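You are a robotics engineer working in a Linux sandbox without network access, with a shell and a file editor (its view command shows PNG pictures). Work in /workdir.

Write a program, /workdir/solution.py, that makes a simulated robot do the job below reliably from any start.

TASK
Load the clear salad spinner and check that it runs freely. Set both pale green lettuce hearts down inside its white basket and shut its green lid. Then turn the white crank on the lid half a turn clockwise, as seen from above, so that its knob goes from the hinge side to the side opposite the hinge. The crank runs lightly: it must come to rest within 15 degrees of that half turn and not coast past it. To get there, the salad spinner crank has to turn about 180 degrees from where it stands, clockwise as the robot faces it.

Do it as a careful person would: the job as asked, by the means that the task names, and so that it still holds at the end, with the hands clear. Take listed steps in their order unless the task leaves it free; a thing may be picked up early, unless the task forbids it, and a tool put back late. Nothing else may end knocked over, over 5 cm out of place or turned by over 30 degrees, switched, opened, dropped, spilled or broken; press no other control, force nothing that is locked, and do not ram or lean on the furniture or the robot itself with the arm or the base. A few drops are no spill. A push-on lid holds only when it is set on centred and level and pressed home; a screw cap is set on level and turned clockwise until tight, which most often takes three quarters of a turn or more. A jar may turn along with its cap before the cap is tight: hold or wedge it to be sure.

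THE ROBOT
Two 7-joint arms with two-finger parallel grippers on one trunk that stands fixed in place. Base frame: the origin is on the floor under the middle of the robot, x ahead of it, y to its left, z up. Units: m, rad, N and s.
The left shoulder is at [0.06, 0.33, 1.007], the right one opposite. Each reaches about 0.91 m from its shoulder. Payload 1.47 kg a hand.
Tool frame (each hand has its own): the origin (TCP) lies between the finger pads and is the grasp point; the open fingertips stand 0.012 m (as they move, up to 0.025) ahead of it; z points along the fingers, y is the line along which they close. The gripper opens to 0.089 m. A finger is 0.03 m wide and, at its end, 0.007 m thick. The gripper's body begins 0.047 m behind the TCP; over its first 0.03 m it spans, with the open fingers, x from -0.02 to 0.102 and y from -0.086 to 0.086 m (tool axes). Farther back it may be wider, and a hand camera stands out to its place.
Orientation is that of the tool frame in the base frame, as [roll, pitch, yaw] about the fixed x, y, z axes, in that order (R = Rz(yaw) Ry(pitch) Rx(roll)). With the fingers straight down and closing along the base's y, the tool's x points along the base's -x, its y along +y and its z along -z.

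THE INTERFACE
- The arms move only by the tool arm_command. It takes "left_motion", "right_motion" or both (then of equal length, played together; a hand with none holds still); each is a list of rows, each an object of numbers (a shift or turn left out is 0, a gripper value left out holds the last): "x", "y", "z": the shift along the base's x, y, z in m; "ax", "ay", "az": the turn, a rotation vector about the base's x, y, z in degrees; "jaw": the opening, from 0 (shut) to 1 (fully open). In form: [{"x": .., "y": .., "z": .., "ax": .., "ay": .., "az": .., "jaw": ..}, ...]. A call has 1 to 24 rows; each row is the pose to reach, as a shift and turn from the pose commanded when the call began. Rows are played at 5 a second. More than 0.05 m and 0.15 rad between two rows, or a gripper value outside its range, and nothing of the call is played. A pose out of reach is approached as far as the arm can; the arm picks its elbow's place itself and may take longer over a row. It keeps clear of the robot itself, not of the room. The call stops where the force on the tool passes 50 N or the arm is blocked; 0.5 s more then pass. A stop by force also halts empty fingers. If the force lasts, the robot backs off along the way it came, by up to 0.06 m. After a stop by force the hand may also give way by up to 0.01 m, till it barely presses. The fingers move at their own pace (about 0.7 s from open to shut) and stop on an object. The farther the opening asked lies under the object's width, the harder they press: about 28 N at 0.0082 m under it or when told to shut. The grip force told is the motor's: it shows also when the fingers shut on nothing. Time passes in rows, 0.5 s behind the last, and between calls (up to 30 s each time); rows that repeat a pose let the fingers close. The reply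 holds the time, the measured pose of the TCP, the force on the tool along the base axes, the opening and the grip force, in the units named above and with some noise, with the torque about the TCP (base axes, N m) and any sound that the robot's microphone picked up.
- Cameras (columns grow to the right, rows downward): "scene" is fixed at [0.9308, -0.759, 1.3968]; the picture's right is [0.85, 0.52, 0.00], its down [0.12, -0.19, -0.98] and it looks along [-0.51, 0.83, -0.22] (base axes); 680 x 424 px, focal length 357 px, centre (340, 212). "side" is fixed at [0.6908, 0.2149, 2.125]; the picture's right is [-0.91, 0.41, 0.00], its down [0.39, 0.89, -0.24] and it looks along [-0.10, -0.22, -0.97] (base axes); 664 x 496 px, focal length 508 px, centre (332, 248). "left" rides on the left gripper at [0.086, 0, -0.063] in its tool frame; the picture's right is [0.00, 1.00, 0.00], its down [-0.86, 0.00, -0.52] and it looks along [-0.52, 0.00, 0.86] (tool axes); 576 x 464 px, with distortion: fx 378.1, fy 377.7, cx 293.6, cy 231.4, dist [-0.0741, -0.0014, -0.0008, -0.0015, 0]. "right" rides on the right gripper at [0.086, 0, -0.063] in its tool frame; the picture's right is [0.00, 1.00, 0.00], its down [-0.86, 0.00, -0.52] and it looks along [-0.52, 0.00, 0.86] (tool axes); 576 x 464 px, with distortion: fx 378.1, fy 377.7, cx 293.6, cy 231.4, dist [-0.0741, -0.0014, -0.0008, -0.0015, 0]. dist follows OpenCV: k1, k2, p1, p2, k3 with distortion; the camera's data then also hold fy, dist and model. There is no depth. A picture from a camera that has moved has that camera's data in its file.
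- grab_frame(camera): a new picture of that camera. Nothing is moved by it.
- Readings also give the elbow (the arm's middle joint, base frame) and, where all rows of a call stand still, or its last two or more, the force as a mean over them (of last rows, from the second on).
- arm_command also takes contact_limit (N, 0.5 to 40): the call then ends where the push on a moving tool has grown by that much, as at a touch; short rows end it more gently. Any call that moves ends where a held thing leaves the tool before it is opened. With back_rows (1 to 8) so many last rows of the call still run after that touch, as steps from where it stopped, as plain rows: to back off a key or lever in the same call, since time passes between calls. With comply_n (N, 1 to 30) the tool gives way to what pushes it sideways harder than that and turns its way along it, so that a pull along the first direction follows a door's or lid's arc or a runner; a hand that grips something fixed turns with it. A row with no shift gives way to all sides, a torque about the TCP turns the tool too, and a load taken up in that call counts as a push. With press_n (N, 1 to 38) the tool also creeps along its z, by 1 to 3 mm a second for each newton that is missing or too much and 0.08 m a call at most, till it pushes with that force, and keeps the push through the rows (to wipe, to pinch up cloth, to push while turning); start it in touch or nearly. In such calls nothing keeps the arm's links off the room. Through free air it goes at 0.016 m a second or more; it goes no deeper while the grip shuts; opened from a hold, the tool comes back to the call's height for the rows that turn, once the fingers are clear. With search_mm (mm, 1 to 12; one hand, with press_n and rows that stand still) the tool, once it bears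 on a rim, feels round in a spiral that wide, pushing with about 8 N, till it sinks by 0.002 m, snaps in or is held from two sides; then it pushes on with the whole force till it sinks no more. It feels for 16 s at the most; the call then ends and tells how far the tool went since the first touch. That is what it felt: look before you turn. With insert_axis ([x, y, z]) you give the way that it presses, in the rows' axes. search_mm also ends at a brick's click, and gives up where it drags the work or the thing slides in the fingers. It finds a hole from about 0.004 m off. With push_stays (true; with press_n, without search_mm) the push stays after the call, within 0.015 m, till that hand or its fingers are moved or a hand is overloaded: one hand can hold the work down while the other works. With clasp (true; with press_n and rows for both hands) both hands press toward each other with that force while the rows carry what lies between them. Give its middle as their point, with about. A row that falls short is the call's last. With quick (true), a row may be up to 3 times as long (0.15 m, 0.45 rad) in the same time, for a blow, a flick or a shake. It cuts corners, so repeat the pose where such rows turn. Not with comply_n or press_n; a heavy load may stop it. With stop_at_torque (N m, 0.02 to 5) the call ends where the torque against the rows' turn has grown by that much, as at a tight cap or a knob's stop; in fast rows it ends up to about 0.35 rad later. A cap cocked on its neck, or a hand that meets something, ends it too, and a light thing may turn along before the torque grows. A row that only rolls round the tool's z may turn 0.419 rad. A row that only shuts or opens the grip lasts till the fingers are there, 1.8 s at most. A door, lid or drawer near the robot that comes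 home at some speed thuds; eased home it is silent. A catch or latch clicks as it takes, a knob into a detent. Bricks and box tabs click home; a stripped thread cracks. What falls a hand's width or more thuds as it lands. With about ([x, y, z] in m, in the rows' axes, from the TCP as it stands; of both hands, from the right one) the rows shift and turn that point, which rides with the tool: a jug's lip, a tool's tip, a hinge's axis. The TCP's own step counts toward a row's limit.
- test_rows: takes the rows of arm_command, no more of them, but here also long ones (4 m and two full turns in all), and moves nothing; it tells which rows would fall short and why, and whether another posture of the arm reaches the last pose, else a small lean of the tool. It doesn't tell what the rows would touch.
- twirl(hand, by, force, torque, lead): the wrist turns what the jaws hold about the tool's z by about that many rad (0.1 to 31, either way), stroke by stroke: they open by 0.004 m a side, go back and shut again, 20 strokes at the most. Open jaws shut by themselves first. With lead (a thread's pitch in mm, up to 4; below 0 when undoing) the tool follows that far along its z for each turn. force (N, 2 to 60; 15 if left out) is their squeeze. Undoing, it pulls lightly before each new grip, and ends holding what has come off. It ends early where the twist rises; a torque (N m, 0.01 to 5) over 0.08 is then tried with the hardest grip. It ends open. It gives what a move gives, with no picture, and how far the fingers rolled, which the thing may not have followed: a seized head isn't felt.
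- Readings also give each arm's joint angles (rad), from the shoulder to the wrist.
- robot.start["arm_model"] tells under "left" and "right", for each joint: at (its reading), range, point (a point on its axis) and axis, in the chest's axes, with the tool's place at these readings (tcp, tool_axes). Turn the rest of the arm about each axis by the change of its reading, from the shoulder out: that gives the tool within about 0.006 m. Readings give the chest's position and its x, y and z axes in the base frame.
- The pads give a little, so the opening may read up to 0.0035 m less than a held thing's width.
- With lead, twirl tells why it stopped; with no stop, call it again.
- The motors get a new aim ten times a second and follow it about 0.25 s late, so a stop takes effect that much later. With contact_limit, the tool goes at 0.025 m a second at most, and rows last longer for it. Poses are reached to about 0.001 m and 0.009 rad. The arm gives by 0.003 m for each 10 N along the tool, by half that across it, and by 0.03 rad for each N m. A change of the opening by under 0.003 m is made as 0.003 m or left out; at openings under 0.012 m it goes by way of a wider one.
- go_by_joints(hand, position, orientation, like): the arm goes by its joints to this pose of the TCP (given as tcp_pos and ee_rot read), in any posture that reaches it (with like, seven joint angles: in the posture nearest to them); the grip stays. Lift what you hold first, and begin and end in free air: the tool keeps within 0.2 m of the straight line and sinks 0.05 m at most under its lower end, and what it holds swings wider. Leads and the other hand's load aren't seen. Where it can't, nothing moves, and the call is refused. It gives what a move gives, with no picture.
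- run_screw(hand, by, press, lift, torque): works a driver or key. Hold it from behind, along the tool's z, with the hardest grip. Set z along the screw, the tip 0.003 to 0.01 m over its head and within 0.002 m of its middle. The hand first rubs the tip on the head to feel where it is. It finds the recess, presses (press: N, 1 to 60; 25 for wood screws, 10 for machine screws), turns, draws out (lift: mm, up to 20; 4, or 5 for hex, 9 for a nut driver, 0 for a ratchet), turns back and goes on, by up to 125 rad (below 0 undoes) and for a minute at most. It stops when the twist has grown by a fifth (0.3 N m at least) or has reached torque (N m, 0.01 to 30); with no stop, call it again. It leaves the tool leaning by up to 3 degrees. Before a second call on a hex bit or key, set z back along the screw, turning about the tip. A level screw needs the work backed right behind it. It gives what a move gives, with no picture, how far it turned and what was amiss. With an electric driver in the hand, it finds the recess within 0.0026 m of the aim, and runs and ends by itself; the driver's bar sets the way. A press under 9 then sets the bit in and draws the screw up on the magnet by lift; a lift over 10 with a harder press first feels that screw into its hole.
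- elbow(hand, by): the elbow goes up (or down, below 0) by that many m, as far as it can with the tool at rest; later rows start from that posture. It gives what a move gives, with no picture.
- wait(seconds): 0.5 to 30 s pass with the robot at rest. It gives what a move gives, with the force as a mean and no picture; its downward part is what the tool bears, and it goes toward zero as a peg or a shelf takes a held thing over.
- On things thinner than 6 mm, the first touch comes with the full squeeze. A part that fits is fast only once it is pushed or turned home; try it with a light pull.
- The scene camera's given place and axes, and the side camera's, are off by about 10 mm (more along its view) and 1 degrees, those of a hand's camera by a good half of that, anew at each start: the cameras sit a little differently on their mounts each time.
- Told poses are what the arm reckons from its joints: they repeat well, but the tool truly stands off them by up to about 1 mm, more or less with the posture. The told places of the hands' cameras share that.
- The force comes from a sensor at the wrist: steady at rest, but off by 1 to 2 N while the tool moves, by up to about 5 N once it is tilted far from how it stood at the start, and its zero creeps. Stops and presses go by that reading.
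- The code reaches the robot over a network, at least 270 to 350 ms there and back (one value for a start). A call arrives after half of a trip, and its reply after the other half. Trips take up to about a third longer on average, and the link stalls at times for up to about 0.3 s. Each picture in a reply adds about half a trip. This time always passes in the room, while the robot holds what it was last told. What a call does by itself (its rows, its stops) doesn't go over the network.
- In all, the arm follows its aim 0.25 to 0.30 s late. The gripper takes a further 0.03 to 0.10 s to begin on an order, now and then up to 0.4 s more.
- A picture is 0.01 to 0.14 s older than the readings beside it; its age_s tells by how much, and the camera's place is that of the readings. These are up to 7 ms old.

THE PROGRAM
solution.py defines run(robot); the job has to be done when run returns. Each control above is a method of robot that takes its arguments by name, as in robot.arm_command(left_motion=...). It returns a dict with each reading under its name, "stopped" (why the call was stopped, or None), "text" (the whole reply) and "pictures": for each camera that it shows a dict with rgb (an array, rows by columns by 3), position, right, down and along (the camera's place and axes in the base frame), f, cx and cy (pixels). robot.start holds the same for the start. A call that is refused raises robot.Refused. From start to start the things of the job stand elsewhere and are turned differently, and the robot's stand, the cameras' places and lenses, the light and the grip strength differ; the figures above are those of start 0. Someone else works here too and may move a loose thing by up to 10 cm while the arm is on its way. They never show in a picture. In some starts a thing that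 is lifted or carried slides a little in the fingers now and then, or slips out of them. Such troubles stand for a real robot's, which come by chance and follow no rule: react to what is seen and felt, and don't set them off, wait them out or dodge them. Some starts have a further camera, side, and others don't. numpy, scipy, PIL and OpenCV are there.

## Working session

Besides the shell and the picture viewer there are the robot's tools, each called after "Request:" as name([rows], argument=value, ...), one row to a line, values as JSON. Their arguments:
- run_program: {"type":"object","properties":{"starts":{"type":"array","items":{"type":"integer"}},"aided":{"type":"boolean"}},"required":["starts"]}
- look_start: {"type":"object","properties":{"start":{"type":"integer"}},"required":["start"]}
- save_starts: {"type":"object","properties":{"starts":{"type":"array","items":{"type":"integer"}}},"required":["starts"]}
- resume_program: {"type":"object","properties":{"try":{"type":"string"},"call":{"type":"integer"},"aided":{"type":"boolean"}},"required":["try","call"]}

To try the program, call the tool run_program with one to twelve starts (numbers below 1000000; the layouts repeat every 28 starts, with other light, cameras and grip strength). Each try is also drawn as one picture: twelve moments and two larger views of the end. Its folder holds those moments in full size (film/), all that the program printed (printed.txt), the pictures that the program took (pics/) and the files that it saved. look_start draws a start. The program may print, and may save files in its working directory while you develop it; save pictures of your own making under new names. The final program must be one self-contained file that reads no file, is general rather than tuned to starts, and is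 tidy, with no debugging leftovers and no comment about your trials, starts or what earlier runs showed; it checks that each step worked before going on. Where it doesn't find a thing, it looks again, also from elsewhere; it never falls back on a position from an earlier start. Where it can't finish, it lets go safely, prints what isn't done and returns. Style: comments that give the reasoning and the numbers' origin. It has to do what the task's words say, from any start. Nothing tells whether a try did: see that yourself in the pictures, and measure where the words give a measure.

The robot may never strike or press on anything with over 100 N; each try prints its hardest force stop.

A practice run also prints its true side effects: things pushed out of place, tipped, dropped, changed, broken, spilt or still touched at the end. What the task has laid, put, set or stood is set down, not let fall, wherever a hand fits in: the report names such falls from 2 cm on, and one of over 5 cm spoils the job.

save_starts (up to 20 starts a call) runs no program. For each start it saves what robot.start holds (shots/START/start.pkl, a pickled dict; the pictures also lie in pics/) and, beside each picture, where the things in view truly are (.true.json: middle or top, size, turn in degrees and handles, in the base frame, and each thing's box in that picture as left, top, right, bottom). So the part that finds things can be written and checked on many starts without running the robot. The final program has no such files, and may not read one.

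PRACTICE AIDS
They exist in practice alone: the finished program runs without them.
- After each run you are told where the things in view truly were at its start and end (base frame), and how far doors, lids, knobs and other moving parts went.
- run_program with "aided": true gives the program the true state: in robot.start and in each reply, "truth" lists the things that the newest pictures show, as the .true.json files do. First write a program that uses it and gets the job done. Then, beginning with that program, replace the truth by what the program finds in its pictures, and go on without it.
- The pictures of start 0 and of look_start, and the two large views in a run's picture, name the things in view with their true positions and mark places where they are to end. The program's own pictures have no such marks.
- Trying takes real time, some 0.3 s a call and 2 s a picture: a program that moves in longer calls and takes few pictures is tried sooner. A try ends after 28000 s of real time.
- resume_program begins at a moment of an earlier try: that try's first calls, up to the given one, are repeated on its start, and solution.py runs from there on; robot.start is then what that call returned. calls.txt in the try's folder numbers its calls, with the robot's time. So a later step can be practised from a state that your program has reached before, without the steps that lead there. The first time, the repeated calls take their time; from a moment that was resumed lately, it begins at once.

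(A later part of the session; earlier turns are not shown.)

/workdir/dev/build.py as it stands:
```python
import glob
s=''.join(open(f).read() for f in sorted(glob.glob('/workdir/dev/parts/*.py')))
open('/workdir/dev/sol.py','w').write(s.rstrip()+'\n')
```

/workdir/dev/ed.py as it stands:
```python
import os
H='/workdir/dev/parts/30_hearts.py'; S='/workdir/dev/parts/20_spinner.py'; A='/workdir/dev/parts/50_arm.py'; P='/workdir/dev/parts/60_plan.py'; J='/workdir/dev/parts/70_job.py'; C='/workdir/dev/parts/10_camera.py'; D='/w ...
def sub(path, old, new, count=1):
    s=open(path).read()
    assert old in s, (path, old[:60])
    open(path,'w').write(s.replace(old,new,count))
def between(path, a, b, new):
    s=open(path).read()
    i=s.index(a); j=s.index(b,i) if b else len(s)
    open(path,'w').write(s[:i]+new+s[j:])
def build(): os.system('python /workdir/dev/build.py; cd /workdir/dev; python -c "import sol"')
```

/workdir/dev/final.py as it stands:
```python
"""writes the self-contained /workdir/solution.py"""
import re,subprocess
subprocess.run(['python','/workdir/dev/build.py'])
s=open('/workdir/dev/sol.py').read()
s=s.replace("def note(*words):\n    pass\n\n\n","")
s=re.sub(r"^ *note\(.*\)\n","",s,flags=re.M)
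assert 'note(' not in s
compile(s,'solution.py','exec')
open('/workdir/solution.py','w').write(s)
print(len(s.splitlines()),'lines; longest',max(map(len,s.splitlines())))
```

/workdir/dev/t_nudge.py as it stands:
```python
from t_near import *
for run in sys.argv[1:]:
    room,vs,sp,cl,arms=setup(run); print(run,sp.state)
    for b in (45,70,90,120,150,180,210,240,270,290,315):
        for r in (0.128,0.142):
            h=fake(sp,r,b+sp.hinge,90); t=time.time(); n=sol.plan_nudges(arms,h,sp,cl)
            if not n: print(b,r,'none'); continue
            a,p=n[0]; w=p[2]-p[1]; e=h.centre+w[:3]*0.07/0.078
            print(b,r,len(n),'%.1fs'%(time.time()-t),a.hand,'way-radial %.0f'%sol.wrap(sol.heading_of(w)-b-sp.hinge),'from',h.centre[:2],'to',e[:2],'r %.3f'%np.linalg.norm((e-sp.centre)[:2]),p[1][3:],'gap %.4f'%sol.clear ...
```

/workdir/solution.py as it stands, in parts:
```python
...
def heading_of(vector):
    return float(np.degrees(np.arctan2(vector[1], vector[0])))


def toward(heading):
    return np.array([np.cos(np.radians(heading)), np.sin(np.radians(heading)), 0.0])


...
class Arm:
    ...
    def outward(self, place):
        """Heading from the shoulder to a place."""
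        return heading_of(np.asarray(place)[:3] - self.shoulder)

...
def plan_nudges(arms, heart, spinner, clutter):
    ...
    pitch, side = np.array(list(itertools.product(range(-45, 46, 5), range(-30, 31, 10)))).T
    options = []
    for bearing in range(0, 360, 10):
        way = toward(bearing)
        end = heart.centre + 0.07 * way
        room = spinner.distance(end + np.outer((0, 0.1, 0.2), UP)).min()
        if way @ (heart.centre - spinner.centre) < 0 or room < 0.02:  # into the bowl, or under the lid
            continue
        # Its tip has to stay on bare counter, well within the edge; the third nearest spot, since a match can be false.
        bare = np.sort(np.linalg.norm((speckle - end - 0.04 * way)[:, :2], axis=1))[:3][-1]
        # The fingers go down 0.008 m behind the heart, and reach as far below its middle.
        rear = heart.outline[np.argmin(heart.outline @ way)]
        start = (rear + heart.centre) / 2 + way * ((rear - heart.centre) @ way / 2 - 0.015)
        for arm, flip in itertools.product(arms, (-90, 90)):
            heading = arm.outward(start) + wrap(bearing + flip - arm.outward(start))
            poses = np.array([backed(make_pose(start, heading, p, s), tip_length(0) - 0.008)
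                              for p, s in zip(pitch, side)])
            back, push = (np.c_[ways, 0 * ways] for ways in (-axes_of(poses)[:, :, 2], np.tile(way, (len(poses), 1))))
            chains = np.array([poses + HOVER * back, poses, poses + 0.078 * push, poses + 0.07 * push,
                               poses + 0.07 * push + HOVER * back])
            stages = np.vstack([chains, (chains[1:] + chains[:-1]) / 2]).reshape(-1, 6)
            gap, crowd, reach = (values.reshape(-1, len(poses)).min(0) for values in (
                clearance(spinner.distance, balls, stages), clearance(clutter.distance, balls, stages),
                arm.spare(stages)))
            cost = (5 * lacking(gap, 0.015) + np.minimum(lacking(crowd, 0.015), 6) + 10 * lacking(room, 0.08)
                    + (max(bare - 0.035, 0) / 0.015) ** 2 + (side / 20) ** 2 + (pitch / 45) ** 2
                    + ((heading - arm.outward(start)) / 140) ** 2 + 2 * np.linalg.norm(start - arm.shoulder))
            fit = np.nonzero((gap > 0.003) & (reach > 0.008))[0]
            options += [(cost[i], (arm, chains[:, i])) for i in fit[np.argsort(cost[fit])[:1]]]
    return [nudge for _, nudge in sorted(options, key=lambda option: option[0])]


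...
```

View /workdir/view/d2162.png

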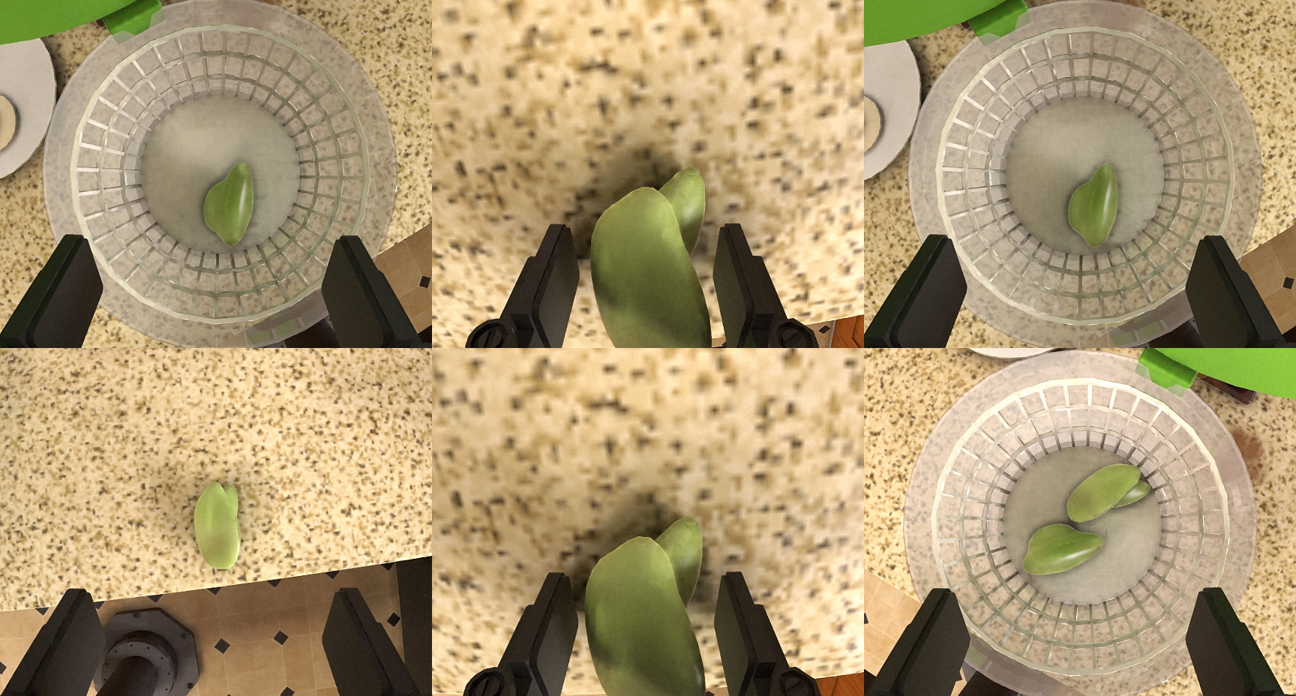

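```bash
cd /workdir/dev; python - <<'E'
from ed import *
sub(P,'''        # Its tip has to stay on bare counter, well within the edge; the third nearest spot, since a match can be false.
        bare = np.sort(np.linalg.norm((speckle - end - 0.04 * way)[:, :2], axis=1))[:3][-1]
''','''        # Its tip should stay on bare counter (the third nearest spot, since a match can be false),
        # and come no nearer to the counter's edge, which lies on the robot's side.
        bare = np.sort(np.linalg.norm((speckle - end - 0.04 * way)[:, :2], axis=1))[:3][-1]
        risk = (max(bare - 0.035, 0) / 0.015) ** 2 + 12 * max(-way @ toward(heading_of(heart.centre)), 0)
''')
sub(P,'''                    + (max(bare - 0.035, 0) / 0.015) ** 2 + (side / 20) ** 2 + (pitch / 45) ** 2
                    + ((heading - arm.outward(start)) / 140) ** 2 + 2 * np.linalg.norm(start - arm.shoulder))
''','''                    + risk + (side / 20) ** 2 + (pitch / 45) ** 2 + ((heading - arm.outward(start)) / 140) ** 2
                    + 2 * np.linalg.norm(start - arm.shoulder))
''')
build()
E
python t_nudge.py 036_start0 | cut -c1-120; cp nearsolution.py ../solution.py
```

```text
036_start0 [ 0.652 -0.052  0.029 90.445]
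45 0.128 none
45 0.142 1 2.7s left way-radial -55 from [0.753 0.049] to [0.822 0.037] r 0.191 [ 14.487 -33.017  80.   ] gap 0.0047 low
70 0.128 3 2.7s left way-radial 80 from [0.696 0.069] to [0.635 0.104] r 0.156 [ 10.981 -40.981  60.   ] gap 0.0091 low 
70 0.142 10 2.9s left way-radial -50 from [0.701 0.082] to [0.767 0.106] r 0.195 [ 11.971 -32.889 -70.   ] gap 0.0036 lo
90 0.128 13 3.3s left way-radial -70 from [0.652 0.076] to [0.718 0.1  ] r 0.166 [ 16.237 -15.374 -70.   ] gap 0.0053 lo
90 0.142 22 3.3s left way-radial -60 from [0.652 0.09 ] to [0.713 0.125] r 0.187 [ 15.    -25.981 120.   ] gap 0.0111 lo
120 0.128 17 3.2s left way-radial -80 from [0.588 0.059] to [0.642 0.104] r 0.156 [ 12.856 -15.321 -50.   ] gap 0.0088 l
120 0.142 29 3.3s right way-radial -70 from [0.581 0.071] to [0.626 0.125] r 0.178 [ 19.151 -16.07  140.   ] gap 0.0146 
150 0.128 18 3.5s left way-radial -80 from [0.542 0.012] to [0.565 0.078] r 0.156 [ 18.794  -6.84  -20.   ] gap 0.0088 l
150 0.142 34 3.4s right way-radial -70 from [0.529 0.019] to [0.542 0.088] r 0.178 [ 44.316  -7.814 -10.   ] gap 0.0124 
180 0.128 19 3.3s left way-radial 80 from [ 0.524 -0.052] to [ 0.512 -0.121] r 0.156 [ 19.696  -3.473 -10.   ] gap 0.008
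180 0.142 31 3.4s left way-radial 80 from [ 0.51  -0.052] to [ 0.498 -0.121] r 0.169 [ 44.316  -7.814 -10.   ] gap 0.015
210 0.128 17 3.2s right way-radial 80 from [ 0.542 -0.116] to [ 0.566 -0.181] r 0.156 [18.794  6.84  20.   ] gap 0.0087 
210 0.142 34 3.3s right way-radial 70 from [ 0.529 -0.123] to [ 0.542 -0.192] r 0.179 [44.316  7.814 10.   ] gap 0.0124 
240 0.128 14 3.3s right way-radial 80 from [ 0.588 -0.163] to [ 0.642 -0.208] r 0.156 [12.856 15.321 50.   ] gap 0.0087 
240 0.142 26 3.3s right way-radial 70 from [ 0.581 -0.175] to [ 0.626 -0.228] r 0.179 [34.472 28.925 40.   ] gap 0.0124 
270 0.128 10 3.2s right way-radial 80 from [ 0.652 -0.18 ] to [ 0.721 -0.192] r 0.156 [ 3.473 19.696 80.   ] gap 0.0087 
270 0.142 18 3.4s right way-radial 70 from [ 0.652 -0.194] to [ 0.718 -0.218] r 0.179 [   8.551   23.492 -110.   ] gap 0
290 0.128 2 2.5s right way-radial -80 from [ 0.696 -0.172] to [ 0.636 -0.207] r 0.156 [  2.321  35.981 -60.   ] gap 0.00
290 0.142 8 2.6s right way-radial 60 from [ 0.701 -0.185] to [ 0.77  -0.197] r 0.187 [   5.209   29.544 -100.   ] gap 0.
315 0.128 none
315 0.142 1 2.9s right way-radial 55 from [ 0.753 -0.152] to [ 0.822 -0.14 ] r 0.191 [ 14.487  33.017 -80.   ] gap 0.004
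```

Request:
run_program(starts=[1,3,9,27])

```text
start 1: the program ran to its end; ended at 413 s after 218 calls; force stops 0; side effects: none; picture: runs/040_start1/film.png
truly, at the start (base frame, m): lettuce heart middle [0.628, 0.28, 0.932], turned -138.0 degrees; salad spinner basket inside top [0.65, -0.05, 0.926], turned -90.0 degrees; lettuce heart middle [0.631, -0.443, 0.93], turned -150.0 degrees; salad spinner lid middle [0.782, -0.05, 1.172], turned to 90.0 degrees (shut 0.0, open 100.0); salad spinner crank middle [0.808, -0.05, 1.137], turned to -90.0 degrees (shut 0.0, open 360.0)
truly, at the end (base frame, m): lettuce heart middle [0.67, -0.072, 0.947], turned 138.0 degrees; salad spinner basket inside top [0.652, -0.046, 0.926], turned -96.0 degrees; lettuce heart middle [0.657, -0.007, 0.946], turned -144.0 degrees; salad spinner lid middle [0.785, -0.045, 1.172], turned to 90.1 degrees (shut 0.0, open 100.0); salad spinner crank middle [0.811, -0.045, 1.137], turned to -90.0 degrees (shut 0.0, open 360.0)
truly, parts that move: salad spinner lid turns from 0 (shut) to 100 (open) degrees: 90 at the start, 90 to 90.1 on the way, 90.1 at the end; salad spinner crank turns from 0 (shut) to 360 (open) degrees: -90 at the start, -90 to -90 on the way, -90 at the end; salad spinner basket turns from 0 (shut) to 360 (open) degrees: -0 at the start, -0 to 7.8 on the way, 6.8 at the end; coffee mill crank turns from 0 (shut) to 360 (open) degrees: 0 at the start, 0 to 0 on the way, 0 at the end; dumpling press lever turns from 0 (shut) to 105 (open) degrees: 105 at the start, 105 to 105 on the way, 105 at the end; peninsula top drawer slides from 0 (shut) to 408 (open) mm: 0 at the start, 0 to 0 on the way, 0 at the end; coffee mill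 drawer slides from 0 (shut) to 75 (open) mm: 0 at the start, 0 to 0 on the way, 0 at the end; peninsula third drawer slides from 0 (shut) to 408 (open) mm: 0 at the start, 0 to 0 on the way, 0 at the end
Done: both hearts are in the basket, the lid is shut and the crank has made half a turn.

start 3: the program ran to its end; ended at 408 s after 206 calls; force stops 0; side effects: none; picture: runs/040_start3/film.png
truly, at the start (base frame, m): lettuce heart middle [0.376, 0.557, 0.932], turned 26.0 degrees; salad spinner basket inside top [0.495, 0.424, 0.926], turned -45.0 degrees; lettuce heart middle [0.684, 0.123, 0.93], turned 27.0 degrees; salad spinner lid middle [0.589, 0.518, 1.172], turned to 90.0 degrees (shut 0.0, open 100.0); salad spinner crank middle [0.607, 0.536, 1.137], turned to -90.0 degrees (shut 0.0, open 360.0); salad spinner basket middle [0.495, 0.424, 0.958], turned to -0.0 degrees (shut 0.0, open 360.0); salad spinner middle [0.499, 0.429, 0.975], turned -45.0 degrees
truly, at the end (base frame, m): lettuce heart middle [0.508, 0.395, 0.948], turned -55.0 degrees; salad spinner basket inside top [0.501, 0.429, 0.926], turned -39.0 degrees; lettuce heart middle [0.502, 0.454, 0.946], turned -21.0 degrees; salad spinner lid middle [0.592, 0.525, 1.172], turned to 89.9 degrees (shut 0.0, open 100.0); salad spinner crank middle [0.61, 0.544, 1.137], turned to -90.0 degrees (shut 0.0, open 360.0); salad spinner basket middle [0.501, 0.429, 0.958], turned to -4.0 degrees (shut 0.0, open 360.0)
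truly, parts that move: salad spinner lid turns from 0 (shut) to 100 (open) degrees: 90 at the start, 89.9 to 90 on the way, 89.9 at the end; salad spinner crank turns from 0 (shut) to 360 (open) degrees: -90 at the start, -90 to -90 on the way, -90 at the end; salad spinner basket turns from 0 (shut) to 360 (open) degrees: -0 at the start, -4.1 to 4.4 on the way, -4 at the end; coffee mill crank turns from 0 (shut) to 360 (open) degrees: 0 at the start, 0 to 0 on the way, 0 at the end; coffee mill drawer slides from 0 (shut) to 75 (open) mm: 0 at the start, 0 to 0 on the way, 0 at the end; peninsula top drawer slides from 0 (shut) to 408 (open) mm: 0 at the start, 0 to 0 on the way, 0 at the end; dumpling press lever turns from 0 (shut) to 105 (open) degrees: 105 at the start, 105 to 105 on the way, 105 at the end; peninsula third drawer slides from 0 (shut) to 408 (open) mm: 0 at the start, 0 to 0 on the way, 0 at the end
Done: both hearts are in the basket, the lid is shut and the crank has made half a turn.

start 9: the program ran to its end; ended at 511 s after 275 calls; force stops 0; side effects: none; picture: runs/040_start9/film.png
truly, at the start (base frame, m): lettuce heart middle [0.661, 0.248, 0.932], turned 12.0 degrees; salad spinner basket inside top [0.65, 0.0, 0.926], turned -90.0 degrees; lettuce heart middle [0.578, -0.458, 0.93], turned 141.0 degrees; salad spinner lid middle [0.782, 0.0, 1.172], turned to 90.0 degrees (shut 0.0, open 100.0); salad spinner crank middle [0.808, 0.0, 1.137], turned to -90.0 degrees (shut 0.0, open 360.0)
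truly, at the end (base frame, m): lettuce heart middle [0.627, 0.022, 0.946], turned 57.0 degrees; salad spinner basket inside top [0.651, 0.002, 0.926], turned -85.0 degrees; lettuce heart middle [0.692, 0.0, 0.946], turned 178.0 degrees; salad spinner lid middle [0.784, 0.0, 1.172], turned to 90.1 degrees (shut 0.0, open 100.0); salad spinner crank middle [0.81, 0.0, 1.137], turned to -90.0 degrees (shut 0.0, open 360.0)
truly, parts that move: salad spinner lid turns from 0 (shut) to 100 (open) degrees: 90 at the start, 90 to 90.1 on the way, 90.1 at the end; salad spinner crank turns from 0 (shut) to 360 (open) degrees: -90 at the start, -90 to -90 on the way, -90 at the end; salad spinner basket turns from 0 (shut) to 360 (open) degrees: -0 at the start, -8.4 to -0 on the way, -5.8 at the end; coffee mill crank turns from 0 (shut) to 360 (open) degrees: 0 at the start, 0 to 0 on the way, 0 at the end; peninsula top drawer slides from 0 (shut) to 408 (open) mm: 0 at the start, 0 to 0 on the way, 0 at the end; dumpling press lever turns from 0 (shut) to 105 (open) degrees: 105 at the start, 105 to 105 on the way, 105 at the end; coffee mill drawer slides from 0 (shut) to 75 (open) mm: 0 at the start, 0 to 0 on the way, 0 at the end
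Trying again: what the right hand held slipped out of its fingers
Trying again: what the left hand held slipped out of its fingers
Done: both hearts are in the basket, the lid is shut and the crank has made half a turn.

start 27: the program ran to its end; ended at 509 s after 260 calls; force stops 0; side effects: none; picture: runs/040_start27/film.png
truly, at the start (base frame, m): lettuce heart middle [0.666, 0.419, 0.932], turned 61.0 degrees; salad spinner basket inside top [0.7, 0.0, 0.926], turned -90.0 degrees; lettuce heart middle [0.596, -0.466, 0.93], turned 153.0 degrees; salad spinner lid middle [0.832, 0.0, 1.172], turned to 90.0 degrees (shut 0.0, open 100.0); salad spinner crank middle [0.858, 0.0, 1.137], turned to -90.0 degrees (shut 0.0, open 360.0)
truly, at the end (base frame, m): lettuce heart middle [0.71, -0.028, 0.938], turned 88.0 degrees; salad spinner basket inside top [0.702, 0.0, 0.926], turned -83.0 degrees; lettuce heart middle [0.707, 0.049, 0.946], turned -135.0 degrees; salad spinner lid middle [0.835, 0.0, 1.172], turned to 90.0 degrees (shut 0.0, open 100.0); salad spinner crank middle [0.861, 0.001, 1.137], turned to -90.0 degrees (shut 0.0, open 360.0)
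truly, parts that move: salad spinner lid turns from 0 (shut) to 100 (open) degrees: 90 at the start, 90 to 90 on the way, 90 at the end; salad spinner crank turns from 0 (shut) to 360 (open) degrees: -90 at the start, -90 to -90 on the way, -90 at the end; salad spinner basket turns from 0 (shut) to 360 (open) degrees: -0 at the start, -6.9 to 3.3 on the way, -6.9 at the end; coffee mill crank turns from 0 (shut) to 360 (open) degrees: 0 at the start, 0 to 0 on the way, 0 at the end; coffee mill drawer slides from 0 (shut) to 75 (open) mm: 0 at the start, 0 to 0 on the way, 0 at the end; peninsula top drawer slides from 0 (shut) to 408 (open) mm: 0 at the start, 0 to 0 on the way, 0 at the end; dumpling press lever turns from 0 (shut) to 105 (open) degrees: 105 at the start, 105 to 105 on the way, 105 at the end; nutcracker lever turns from 0 (shut) to 105 (open) degrees: 105 at the start, 105 to 105 on the way, 105 at the end
Trying again: what the left hand held slipped out of its fingers
Done: both hearts are in the basket, the lid is shut and the crank has made half a turn.
```

```bash
cd /workdir; python dev/final.py; awk 'length>120' solution.py; grep -n "note(" solution.py; wc solution.py; cp solution.py dev/good_v6.py; python -m pyflakes solution.py 2>&1 | head
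```

```text
1586 lines; longest 120
 1586 10038 83257 solution.py
python3.13: No module named pyflakes
```

```bash
cd /workdir; sed -n 1,420p solution.py
```

```text
"""Load the salad spinner with both lettuce hearts, shut its lid and give the crank half a turn."""
import contextlib
import itertools
from collections import namedtuple

import cv2
import numpy as np
from scipy.ndimage import distance_transform_edt, map_coordinates
from scipy.optimize import least_squares
from scipy.spatial.transform import Rotation

HANDS = ('left', 'right')
UP = np.array([0.0, 0.0, 1.0])
FULL_OPENING = 0.089
ARM_REACH = 0.91
HOVER = 0.075  # the last stretch to a heart, gone slowly; its start has the fingertips 0.035 m over the heart

# The hand camera's place and axes (right, down, along) in the tool frame, from the robot's description.
CAMERA_PLACE = np.array([0.086, 0.0, -0.063])
CAMERA_AXES = np.array([[0, 1, 0], [-0.855, 0, -0.519], [-0.519, 0, 0.855]]).T

COUNTER_GUESS = 0.91  # a kitchen counter's usual height; refitted from the pictures
COUNTER_TINT = np.array([1.0, 0.86, 0.62])  # its beige, hue 38 degrees: the pictures' white balance
PLAN_AREA = ((-0.1, 1.15), (-1.0, 1.0))  # x and y that the arms can reach, with a border
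PLAN_STEP = 0.0016  # about one pixel of a hand camera at 0.6 m
MATCH_BACK = 8  # how many earlier pictures a new one is matched with

# The spinner's make, measured in calibrated pictures; heights are above the counter (m).
FLOOR_HEIGHT = 0.016  # the basket's floor
BOWL_SECTION = ((0, 0.016), (0.083, 0.016), (0.102, 0.112), (0.12, 0.125), (0.1, 0))  # radius, height
PIVOT_OFFSET, PIVOT_HEIGHT = 0.128, 0.13  # the hinge's axis, from the centre
LID_RADIUS, LID_FACES = 0.124, (-0.004, 0.009)  # faces: from the plane through the hinge's axis
TAB_END, TAB_WIDTH, TAB_FACES = 0.279, 0.056, (-0.003, 0.007)  # the handle opposite the hinge
LID_TOP = 0.143  # the middle of the shut lid, which is a little domed
CRANK_RADIUS, CRANK_ARM_HEIGHT = 0.06, 0.159
KNOB_WIDTH, KNOB_TOP = 0.026, 0.197
HEART_RADIUS = 0.022  # half the thickness of a lettuce heart, which is about 0.085 m long


def tip_length(opening):
    """How far the fingertips stand ahead of the TCP: the fingers swing on links, 12 mm when open."""
    return float(np.interp(opening, [0, 0.05, 0.068, 0.089], [0.025, 0.022, 0.019, 0.012]))


# ---------------------------------------------------------------- pictures

class Room:
    """What all pictures share: the counter's height and colour, and each hand camera's mount error."""

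    def __init__(self):
        self.counter = COUNTER_GUESS
        self.mount = {hand: np.zeros(6) for hand in HANDS}  # shift (m) and turn (rad), camera axes
        self.matches = []  # (view, view, rays in the first, rays in the second)
        self.views = []
        self.tints = {hand: [] for hand in HANDS}  # colours of matched patches, which are counter

    def balance(self, hand):
        """Channel gains that give the counter the same colour whatever the camera's cast."""
        if not self.tints[hand]:
            return np.ones(3, np.float32)
        tints = np.array(self.tints[hand])
        return np.float32(COUNTER_TINT / np.median(tints / tints[:, :1], axis=0))

    def speckle(self):
        """The spots where two pictures agree on bare counter; they lie about 0.04 m apart."""
        return np.vstack([view.meet(rays, self.counter) for view, _, rays, _ in self.matches])

    def add(self, view):
        """Match the counter's speckle with earlier pictures and refit the mounts and the height."""
        for other in self.views[-MATCH_BACK:]:
            spots, shifts = match_speckle(view.plan(), other.plan())
            if len(spots) >= 6:
                rays = view.from_plan(spots), other.from_plan(spots + shifts)
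                self.matches.append((view, other, *rays))
                for one, its_rays in zip((view, other), rays):
                    tints = one.sample(cv2.blur(one.rgb, (15, 15)), one.meet(its_rays, self.counter))
                    self.tints[one.hand] += [t for t in tints.astype(float) if 60 < t[0] < 225]
        self.views.append(view)
        if not self.matches:
            return

        def misfit(x):
            self.mount = {'left': x[:6], 'right': x[6:12]}
            self.counter = COUNTER_GUESS + x[12]
            gaps = np.concatenate([(a.meet(ra, self.counter) - b.meet(rb, self.counter))[:, :2].ravel()
                                   for a, b, ra, rb in self.matches]) / 0.001
            # Cauchy weighting drops matches on things that lie above the counter.  The priors are
            # the stated mount errors (6 mm, 0.6 degrees); 3 is for the patches' shared pose error.
            return np.r_[np.sign(gaps) * np.sqrt(np.log1p(gaps ** 2)),
                         3 * x / np.r_[([0.006] * 3 + [0.01] * 3) * 2, 0.02]]

        x = np.r_[self.mount['left'], self.mount['right'], self.counter - COUNTER_GUESS]
        misfit(least_squares(misfit, x, x_scale=0.005, max_nfev=25).x)


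class View:
    """One picture of a hand camera; all geometry uses the room's current mount correction."""

    def __init__(self, room, hand, picture, opening):
        self.room, self.hand, self.opening = room, hand, opening
        self.rgb = np.ascontiguousarray(picture['rgb'], np.uint8)
        self.told_place = np.array(picture['position'], float)
        self.told_axes = np.array([picture['right'], picture['down'], picture['along']], float).T
        self.lens = np.array([[picture['f'], 0, picture['cx']],
                              [0, picture.get('fy', picture['f']), picture['cy']], [0, 0, 1]], float)
        self.dist = np.array(picture.get('dist', np.zeros(5)), float)
        self.clear = self.beside_fingers()
        self.flat = None

    def pose(self):
        mount = self.room.mount[self.hand]
        return self.told_place + self.told_axes @ mount[:3], self.told_axes @ cv2.Rodrigues(mount[3:])[0]

    def local(self, points):
        place, axes = self.pose()
        return (np.asarray(points, float) - place) @ axes

    def through_lens(self, local):
        """Pixels of points in camera axes; those behind the camera land far outside the picture."""
        ahead = np.maximum(local[..., 2], 1e-3)
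        x, y = local[..., 0] / ahead, local[..., 1] / ahead
        k1, k2, p1, p2, k3 = self.dist
        r2 = np.minimum(x * x + y * y, 2.0)  # the lens model folds back beyond the field of view
        scale = 1 + r2 * (k1 + r2 * (k2 + r2 * k3))
        edge = np.clip(x, -2, 2), np.clip(y, -2, 2)
        u = x * scale + 2 * p1 * edge[0] * edge[1] + p2 * (r2 + 2 * edge[0] ** 2)
        v = y * scale + 2 * p2 * edge[0] * edge[1] + p1 * (r2 + 2 * edge[1] ** 2)
        return np.stack([u * self.lens[0, 0] + self.lens[0, 2], v * self.lens[1, 1] + self.lens[1, 2]], -1)

    def pixels(self, points):
        return self.through_lens(self.local(points))

    def rays(self, pixels):
        """Rays of pixels, in camera axes."""
        flat = cv2.undistortPoints(np.asarray(pixels, float).reshape(-1, 1, 2), self.lens, self.dist)
        return np.c_[flat.reshape(-1, 2), np.ones(len(flat))]

    def meet(self, rays, height):
        """Where rays meet the level plane at this height."""
        place, axes = self.pose()
        ways = rays @ axes.T
        return place + ways * ((height - place[2]) / np.minimum(ways[:, 2:], -1e-3))

    def sample(self, image, points, outside=0):
        """Values of a picture-sized array at the pixels of these points."""
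        u, v = np.rint(self.pixels(points)).astype(int).T
        inside = (u >= 0) & (u < image.shape[1]) & (v >= 0) & (v < image.shape[0])
        values = np.full((len(u),) + image.shape[2:], outside, image.dtype)
        values[inside] = image[v[inside], u[inside]]
        return values

    def beside_fingers(self):
        """Mask of the pixels that the hand's own fingers don't cover."""
        clear = np.ones(self.rgb.shape[:2], np.uint8)
        for side in (-1, 1):
            corners = np.array([(x, side * (self.opening / 2 + y), z) for x in (-0.015, 0.015) for y, z in (
                (0, tip_length(self.opening)), (0.008, tip_length(self.opening)), (0, -0.04), (0.035, -0.04))])
            outline = self.through_lens((corners - CAMERA_PLACE) @ CAMERA_AXES)
            cv2.fillConvexPoly(clear, cv2.convexHull(outline.astype(np.int32)), 0)
        # 25 px cover the mount error at the fingers' distance.
        dark = cv2.cvtColor(self.rgb, cv2.COLOR_RGB2HSV)[..., 1] < 110
        near = cv2.erode(clear, np.ones((51, 51), np.uint8)) == 0
        dark &= self.rgb.max(2) < 150
        fingers = cv2.morphologyEx((near & dark).astype(np.uint8), cv2.MORPH_OPEN, np.ones((7, 7), np.uint8))
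        return cv2.dilate(fingers, np.ones((11, 11), np.uint8)) == 0

    def colours(self, blur=1.0):
        """Hue (degrees), saturation and value, with the camera's colour cast taken out."""
        rgb = cv2.GaussianBlur(self.rgb.astype(np.float32) / 255, (0, 0), blur) * self.room.balance(self.hand)
        return cv2.split(cv2.cvtColor(rgb, cv2.COLOR_RGB2HSV))

    def plan(self):
        """The counter's speckle seen from straight above, with a mask of where this picture shows it."""
        if self.flat is None:
            xs, ys = (np.arange(low, high, PLAN_STEP) for low, high in PLAN_AREA)
            points = np.stack(np.broadcast_arrays(xs[None, :], ys[:, None], self.room.counter), -1)
            local = self.local(points)
            where = self.through_lens(local).astype(np.float32)
            grey = cv2.GaussianBlur(np.log(self.rgb[..., 1:].mean(2, dtype=np.float32) + 10), (0, 0), 0.7)
            flat = cv2.remap(grey, where, None, cv2.INTER_LINEAR)
            seen = cv2.remap(self.clear.astype(np.uint8), where, None, cv2.INTER_NEAREST) > 0
            # Beyond 0.8 m a pixel is larger than a speck.
            seen &= np.linalg.norm(local, axis=2) < 0.8
            flat = cv2.GaussianBlur(flat, (0, 0), 0.7) - cv2.GaussianBlur(flat, (0, 0), 3)
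            self.flat = np.clip(flat, -0.15, 0.15), seen
            self.flat_pose = self.pose(), self.room.counter
        return self.flat

    def from_plan(self, spots):
        """Rays (camera axes) of spots given in the pixels of this picture's plan."""
        (place, axes), height = self.flat_pose
        points = np.c_[spots * PLAN_STEP + [PLAN_AREA[0][0], PLAN_AREA[1][0]], np.full(len(spots), height)]
        return (points - place) @ axes


def match_speckle(first, second, half=12, reach=14):
    """Patch centres in the first plan and their shifts in the second (pixels of PLAN_STEP)."""
    (a, seen_a), (b, seen_b) = first, second
    size = 2 * (half + reach) + 1
    both = cv2.erode((seen_a & seen_b).astype(np.uint8), np.ones((2 * half + 9,) * 2, np.uint8))
    rows, cols = np.nonzero(both[size:-size:2 * half, size:-size:2 * half])
    spots, shifts = [], []
    for v, u in zip(size + 2 * half * rows, size + 2 * half * cols):
        patch = a[v - half:v + half + 1, u - half:u + half + 1]
        if np.median(np.abs(patch)) < 0.012:  # plain surfaces and lone edges match anywhere
            continue
        area = b[v - half - reach:v + half + reach + 1, u - half - reach:u + half + reach + 1]
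        score = cv2.matchTemplate(area, patch, cv2.TM_CCOEFF_NORMED)
        _, best, _, (i, j) = cv2.minMaxLoc(score)
        if best < 0.65 or min(i, j) == 0 or max(i, j) == 2 * reach:
            continue
        peak = [0.5 * (lo - hi) / (lo + hi - 2 * best - 1e-9)
                for lo, hi in ((score[j, i - 1], score[j, i + 1]), (score[j - 1, i], score[j + 1, i]))]
        score[max(j - 3, 0):j + 4, max(i - 3, 0):i + 4] = 0
        if score.max() < best - 0.2:
            spots.append((u, v))
            shifts.append((i - reach + peak[0], j - reach + peak[1]))
    # No more than 40 a pair, so that one pair's pose error can't outweigh the rest.
    keep = np.unique(np.linspace(0, len(spots) - 1, min(len(spots), 40)).astype(int))
    return np.array(spots, float).reshape(-1, 2)[keep], np.array(shifts, float).reshape(-1, 2)[keep]


# ---------------------------------------------------------------- the spinner

def ring(radius, count):
    turns = np.linspace(0, 2 * np.pi, count, endpoint=False)
    return radius * np.c_[np.cos(turns), np.sin(turns), np.zeros(count)]


def to_segment(points, a, b):
    a, way = np.asarray(a), np.subtract(b, a)
    share = np.clip((points - a) @ way / (way @ way), 0, 1)
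    return np.linalg.norm(points - a - share[..., None] * way, axis=-1)


def lid_frames(states, counter):
    """Pivots and lid axes (rows: toward the tab, along the hinge, out of the top) for (x, y, hinge, angle)."""
    x, y, hinge, angle = np.moveaxis(np.asarray(states, float), -1, 0)
    hinge, angle = np.radians(hinge), np.radians(angle)[..., None]
    back = np.stack([np.cos(hinge), np.sin(hinge), 0 * x], -1)
    pivot = np.stack([x, y, 0 * x + counter + PIVOT_HEIGHT], -1) + PIVOT_OFFSET * back
    return pivot, np.stack([UP * np.sin(angle) - back * np.cos(angle), np.cross(UP, back),
                            UP * np.cos(angle) + back * np.sin(angle)], -2)


class Spinner:
    """Where the spinner stands: its centre, the heading of its hinge and the lid's angle (degrees)."""

    def __init__(self, room, state):
        self.room, self.state = room, np.array(state, float)
        self.centre = np.r_[self.state[:2], room.counter]
        self.hinge, self.angle = self.state[2:]
        self.pivot, self.lid_axes = lid_frames(self.state, room.counter)

    def with_lid_at(self, angle):
        return Spinner(self.room, np.r_[self.state[:3], angle])

    def on_lid(self, points):
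        return self.pivot + np.asarray(points) @ self.lid_axes

    def knob(self, heading, height):
        """A point on the knob's axis with the lid shut, at a height above the counter."""
        return self.centre + CRANK_RADIUS * toward(heading) + height * UP

    def holds(self, place):
        """Whether a place lies within the basket, seen from above."""
        return np.linalg.norm((place - self.centre)[:2]) < 0.09

    def to_bowl(self, points):
        offset = points - self.centre
        section = np.stack([np.hypot(offset[..., 0], offset[..., 1]), offset[..., 2]], -1)
        return np.min([to_segment(section, a, b) for a, b in zip(BOWL_SECTION, BOWL_SECTION[1:])], 0)

    def to_lid(self, points):
        along, across, out = np.moveaxis((points - self.pivot) @ self.lid_axes.T, -1, 0)
        radius = np.hypot(along - PIVOT_OFFSET, across)
        disc = np.hypot(np.maximum(radius - LID_RADIUS, 0), out - np.clip(out, *LID_FACES))
        tab = np.linalg.norm([along - np.clip(along, PIVOT_OFFSET, TAB_END), out - np.clip(out, *TAB_FACES),
                              np.maximum(np.abs(across) - TAB_WIDTH / 2, 0)], axis=0)
        return np.minimum(disc, tab)

    def to_crank(self, points):
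        """Distance to all the room that the crank's knob can sweep."""
        along, across, out = np.moveaxis((points - self.pivot) @ self.lid_axes.T, -1, 0)
        beyond = np.hypot(along - PIVOT_OFFSET, across) - CRANK_RADIUS - KNOB_WIDTH / 2
        return np.hypot(np.maximum(beyond, 0), out - np.clip(out, 0, KNOB_TOP - PIVOT_HEIGHT))

    def distance(self, points):
        return np.min([self.to_bowl(points), self.to_lid(points), self.to_crank(points)], 0)

    def lid_parts(self):
        """Corner points of the lid's disc and of its tab."""
        disc = np.vstack([ring(LID_RADIUS, 48) + [PIVOT_OFFSET, 0, face] for face in LID_FACES])
        tab = list(itertools.product((0.24, TAB_END), (-TAB_WIDTH / 2, TAB_WIDTH / 2), TAB_FACES))
        return self.on_lid(disc), self.on_lid(tab)

    def off_outline(self, view, rays):
        """How many pixels these rays pass outside (or, below 0, inside) the lid's outline."""
        gaps = []
        for part in self.lid_parts():
            local = view.local(part)
            flat = local[:, :2] / np.maximum(local[:, 2:], 0.01)
            hull = flat[cv2.convexHull(flat.astype(np.float32), returnPoints=False)[:, 0]]
            edges = np.roll(hull, -1, 0) - hull
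            normals = edges[:, ::-1] * [1, -1] / (np.linalg.norm(edges, axis=1, keepdims=True) + 1e-12)
            gaps.append((rays[:, :2] @ normals.T - (hull * normals).sum(1)).max(1))
        return np.min(gaps, 0) * view.lens[0, 0]

    def hides(self, view):
        """Mask of the pixels taken up by the lid and its green hinge block, with a border."""
        mask = np.zeros(view.rgb.shape[:2], np.uint8)
        block = self.pivot + np.vstack([ring(0.03, 8), ring(0.03, 8) - 0.025 * UP])
        for part in (*self.lid_parts(), block):
            local = view.local(part)
            local = local[local[:, 2] > 0.03]
            if len(local) > 2:
                cv2.fillConvexPoly(mask, cv2.convexHull(view.through_lens(local).astype(np.int32)), 1)
        return cv2.dilate(mask, np.ones((9, 9), np.uint8)) > 0


def lid_evidence(view):
    """Votes per pixel (+1 the lid's green, -1 anything else, 0 hidden) and rays along the green's outline."""
    hue, saturation, value = view.colours()
    # The lid has hue 80 to 88 and saturation 0.72; lettuce has 60 to 75 and 0.45 to 0.6.
    sure = (hue > 74) & (hue < 110) & (saturation > 0.6) & (value > 0.08)
    # Halfway to the counter's colour, so that the outline lies mid-edge and takes in the lid's sheen.
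    green = ((hue > 64) & (hue < 115) & (saturation > 0.4) & (value > 0.08)).astype(np.uint8)
    count, labels = cv2.connectedComponents(cv2.morphologyEx(green, cv2.MORPH_OPEN, np.ones((3, 3), np.uint8)))
    lid = np.bincount(labels[sure], minlength=count) > np.maximum(0.4 * np.bincount(labels.ravel()), 800)
    lid[0] = False
    lid = lid[labels]
    contours = cv2.findContours(lid.astype(np.uint8), cv2.RETR_EXTERNAL, cv2.CHAIN_APPROX_NONE)[0]
    outline = np.vstack([c[::4, 0] for c in contours] + [np.zeros((0, 2), int)])
    trusted = cv2.erode(np.pad(view.clear, 1).astype(np.uint8), np.ones((9, 9), np.uint8))[1:-1, 1:-1]
    outline = outline[trusted[outline[:, 1], outline[:, 0]] > 0]
    votes = (np.where(lid, 1, -1) * view.clear).astype(np.int8)
    return votes, view.rays(outline) if len(outline) else np.zeros((0, 3))


def fit_spinner(room, views, guesses, known=None):
    """The spinner whose lid best explains the green in these pictures, or None if none does.

    The guesses (x, y, hinge, angle) are ranked by colour, the best are fitted to the outline.
    A known earlier state is tried as well, and holds whatever the pictures leave open.
    """
    evidence = [(view, *lid_evidence(view)) for view in views]
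    evidence = [e for e in evidence if len(e[2]) >= 15]
    if not evidence:
        return None
    inside = np.vstack([ring(0.08, 6), ring(0.108, 14), [[0.138, 0, 0]]]) + [PIVOT_OFFSET, 0, 0]
    outside = np.delete(ring(0.15, 14), 0, 0) + [PIVOT_OFFSET, 0, 0]

    def votes_for(states, points):
        pivots, axes = lid_frames(states, room.counter)
        spots = (pivots[:, None] + points @ axes).reshape(-1, 3)
        return np.hstack([view.sample(votes, spots).reshape(len(states), -1) for view, votes, _ in evidence])

    def gaps(state):
        spinner = Spinner(room, state)
        # Contour pixels lie half a pixel inside the true edge.
        return np.concatenate([spinner.off_outline(view, rays) + 0.5 for view, _, rays in evidence])

    guesses = np.array(guesses, float)
    score = votes_for(guesses, inside).sum(1) - (votes_for(guesses, outside) > 0).sum(1)
    starts = list(guesses[np.argsort(-score)[:3]]) + ([] if known is None else [known])
    best, most = None, 0
    for start in starts:
        state = start
        # The lid's angle is held tightly to its guess: one picture hardly tells it from a shift.
        for pixels in (8, 1.5):
            def misfit(x):
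                off = gaps(x) / pixels
                return np.r_[np.sign(off) * np.sqrt(np.log1p(off ** 2)), (x - start) / [0.01, 0.01, 2, 0.3]]
            state = least_squares(misfit, state, x_scale=[0.002, 0.002, 1, 1], max_nfev=20).x
        on_edge = np.exp(-(gaps(state) / 3) ** 2)
        votes = votes_for(state[None], inside)
        covered = (votes > 0).sum() / max((votes != 0).sum(), 1)
        # Sheen and the crank take up to a third of the green; they also add false stretches of outline.
        if covered > 0.6 and on_edge.mean() > 0.35 and on_edge.sum() > max(most, 40):
            best, most = Spinner(room, state), on_edge.sum()
    return best


def search_spinner(room, views):
    """Look for the open spinner anywhere in reach; its opening faces the robot to within 50 degrees."""
    places = itertools.product(np.arange(0.15, 0.95, 0.03), np.arange(-0.78, 0.79, 0.03))
    return fit_spinner(room, views, [(x, y, heading_of((x, y)) + turn, 90)
                                     for x, y in places for turn in (-50, -25, 0, 25, 50)])


def track_spinner(spinner, view, angles):
    """Find the spinner again within the 0.1 m that it may have been moved, its lid at one of these angles."""
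    shifts = np.arange(-0.12, 0.121, 0.015)
    guesses = [np.r_[spinner.state[:3] + step, angle]
               for step in itertools.product(shifts, shifts, (-20, -10, 0, 10, 20)) for angle in angles]
    return fit_spinner(spinner.room, [view], guesses, np.r_[spinner.state[:3], angles[0]])


def find_knob(spinner, view):
    """Heading of the crank's knob in a picture from above, or None.

    Arm and knob are colourless on the green; sheen is too, but has no green right beside it.
    """
    grey = np.clip((0.55 - view.colours()[1]) / 0.3, 0, 1) * view.clear
    headings = np.arange(0, 360, 1.0)

    def greyness(spots):
        along, across, height = np.array(spots).T
        points = [spinner.centre + np.outer(along, toward(h)) + np.outer(across, toward(h + 90))
                  + np.outer(height, UP) for h in headings]
        return view.sample(grey, np.vstack(points)).reshape(len(headings), -1).mean(1)

    top = np.array([CRANK_RADIUS, 0, KNOB_TOP])
    rod = [(along, across, CRANK_ARM_HEIGHT) for along in (0.038, 0.042, 0.046) for across in (-0.005, 0, 0.005)]
    beside = [(along, across, CRANK_ARM_HEIGHT) for along in (0.038, 0.042, 0.046) for across in (-0.014, 0.014)]
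    around = [spot for spot in ring(KNOB_WIDTH / 2 + 0.004, 16) if spot[0] > -0.005] + top
    score = (greyness(np.vstack([ring(0.005, 6) + top, ring(0.0105, 16) + top, rod]))
             - greyness(np.vstack([around, beside])))
    if score.max() < 0.35:
        return None
```

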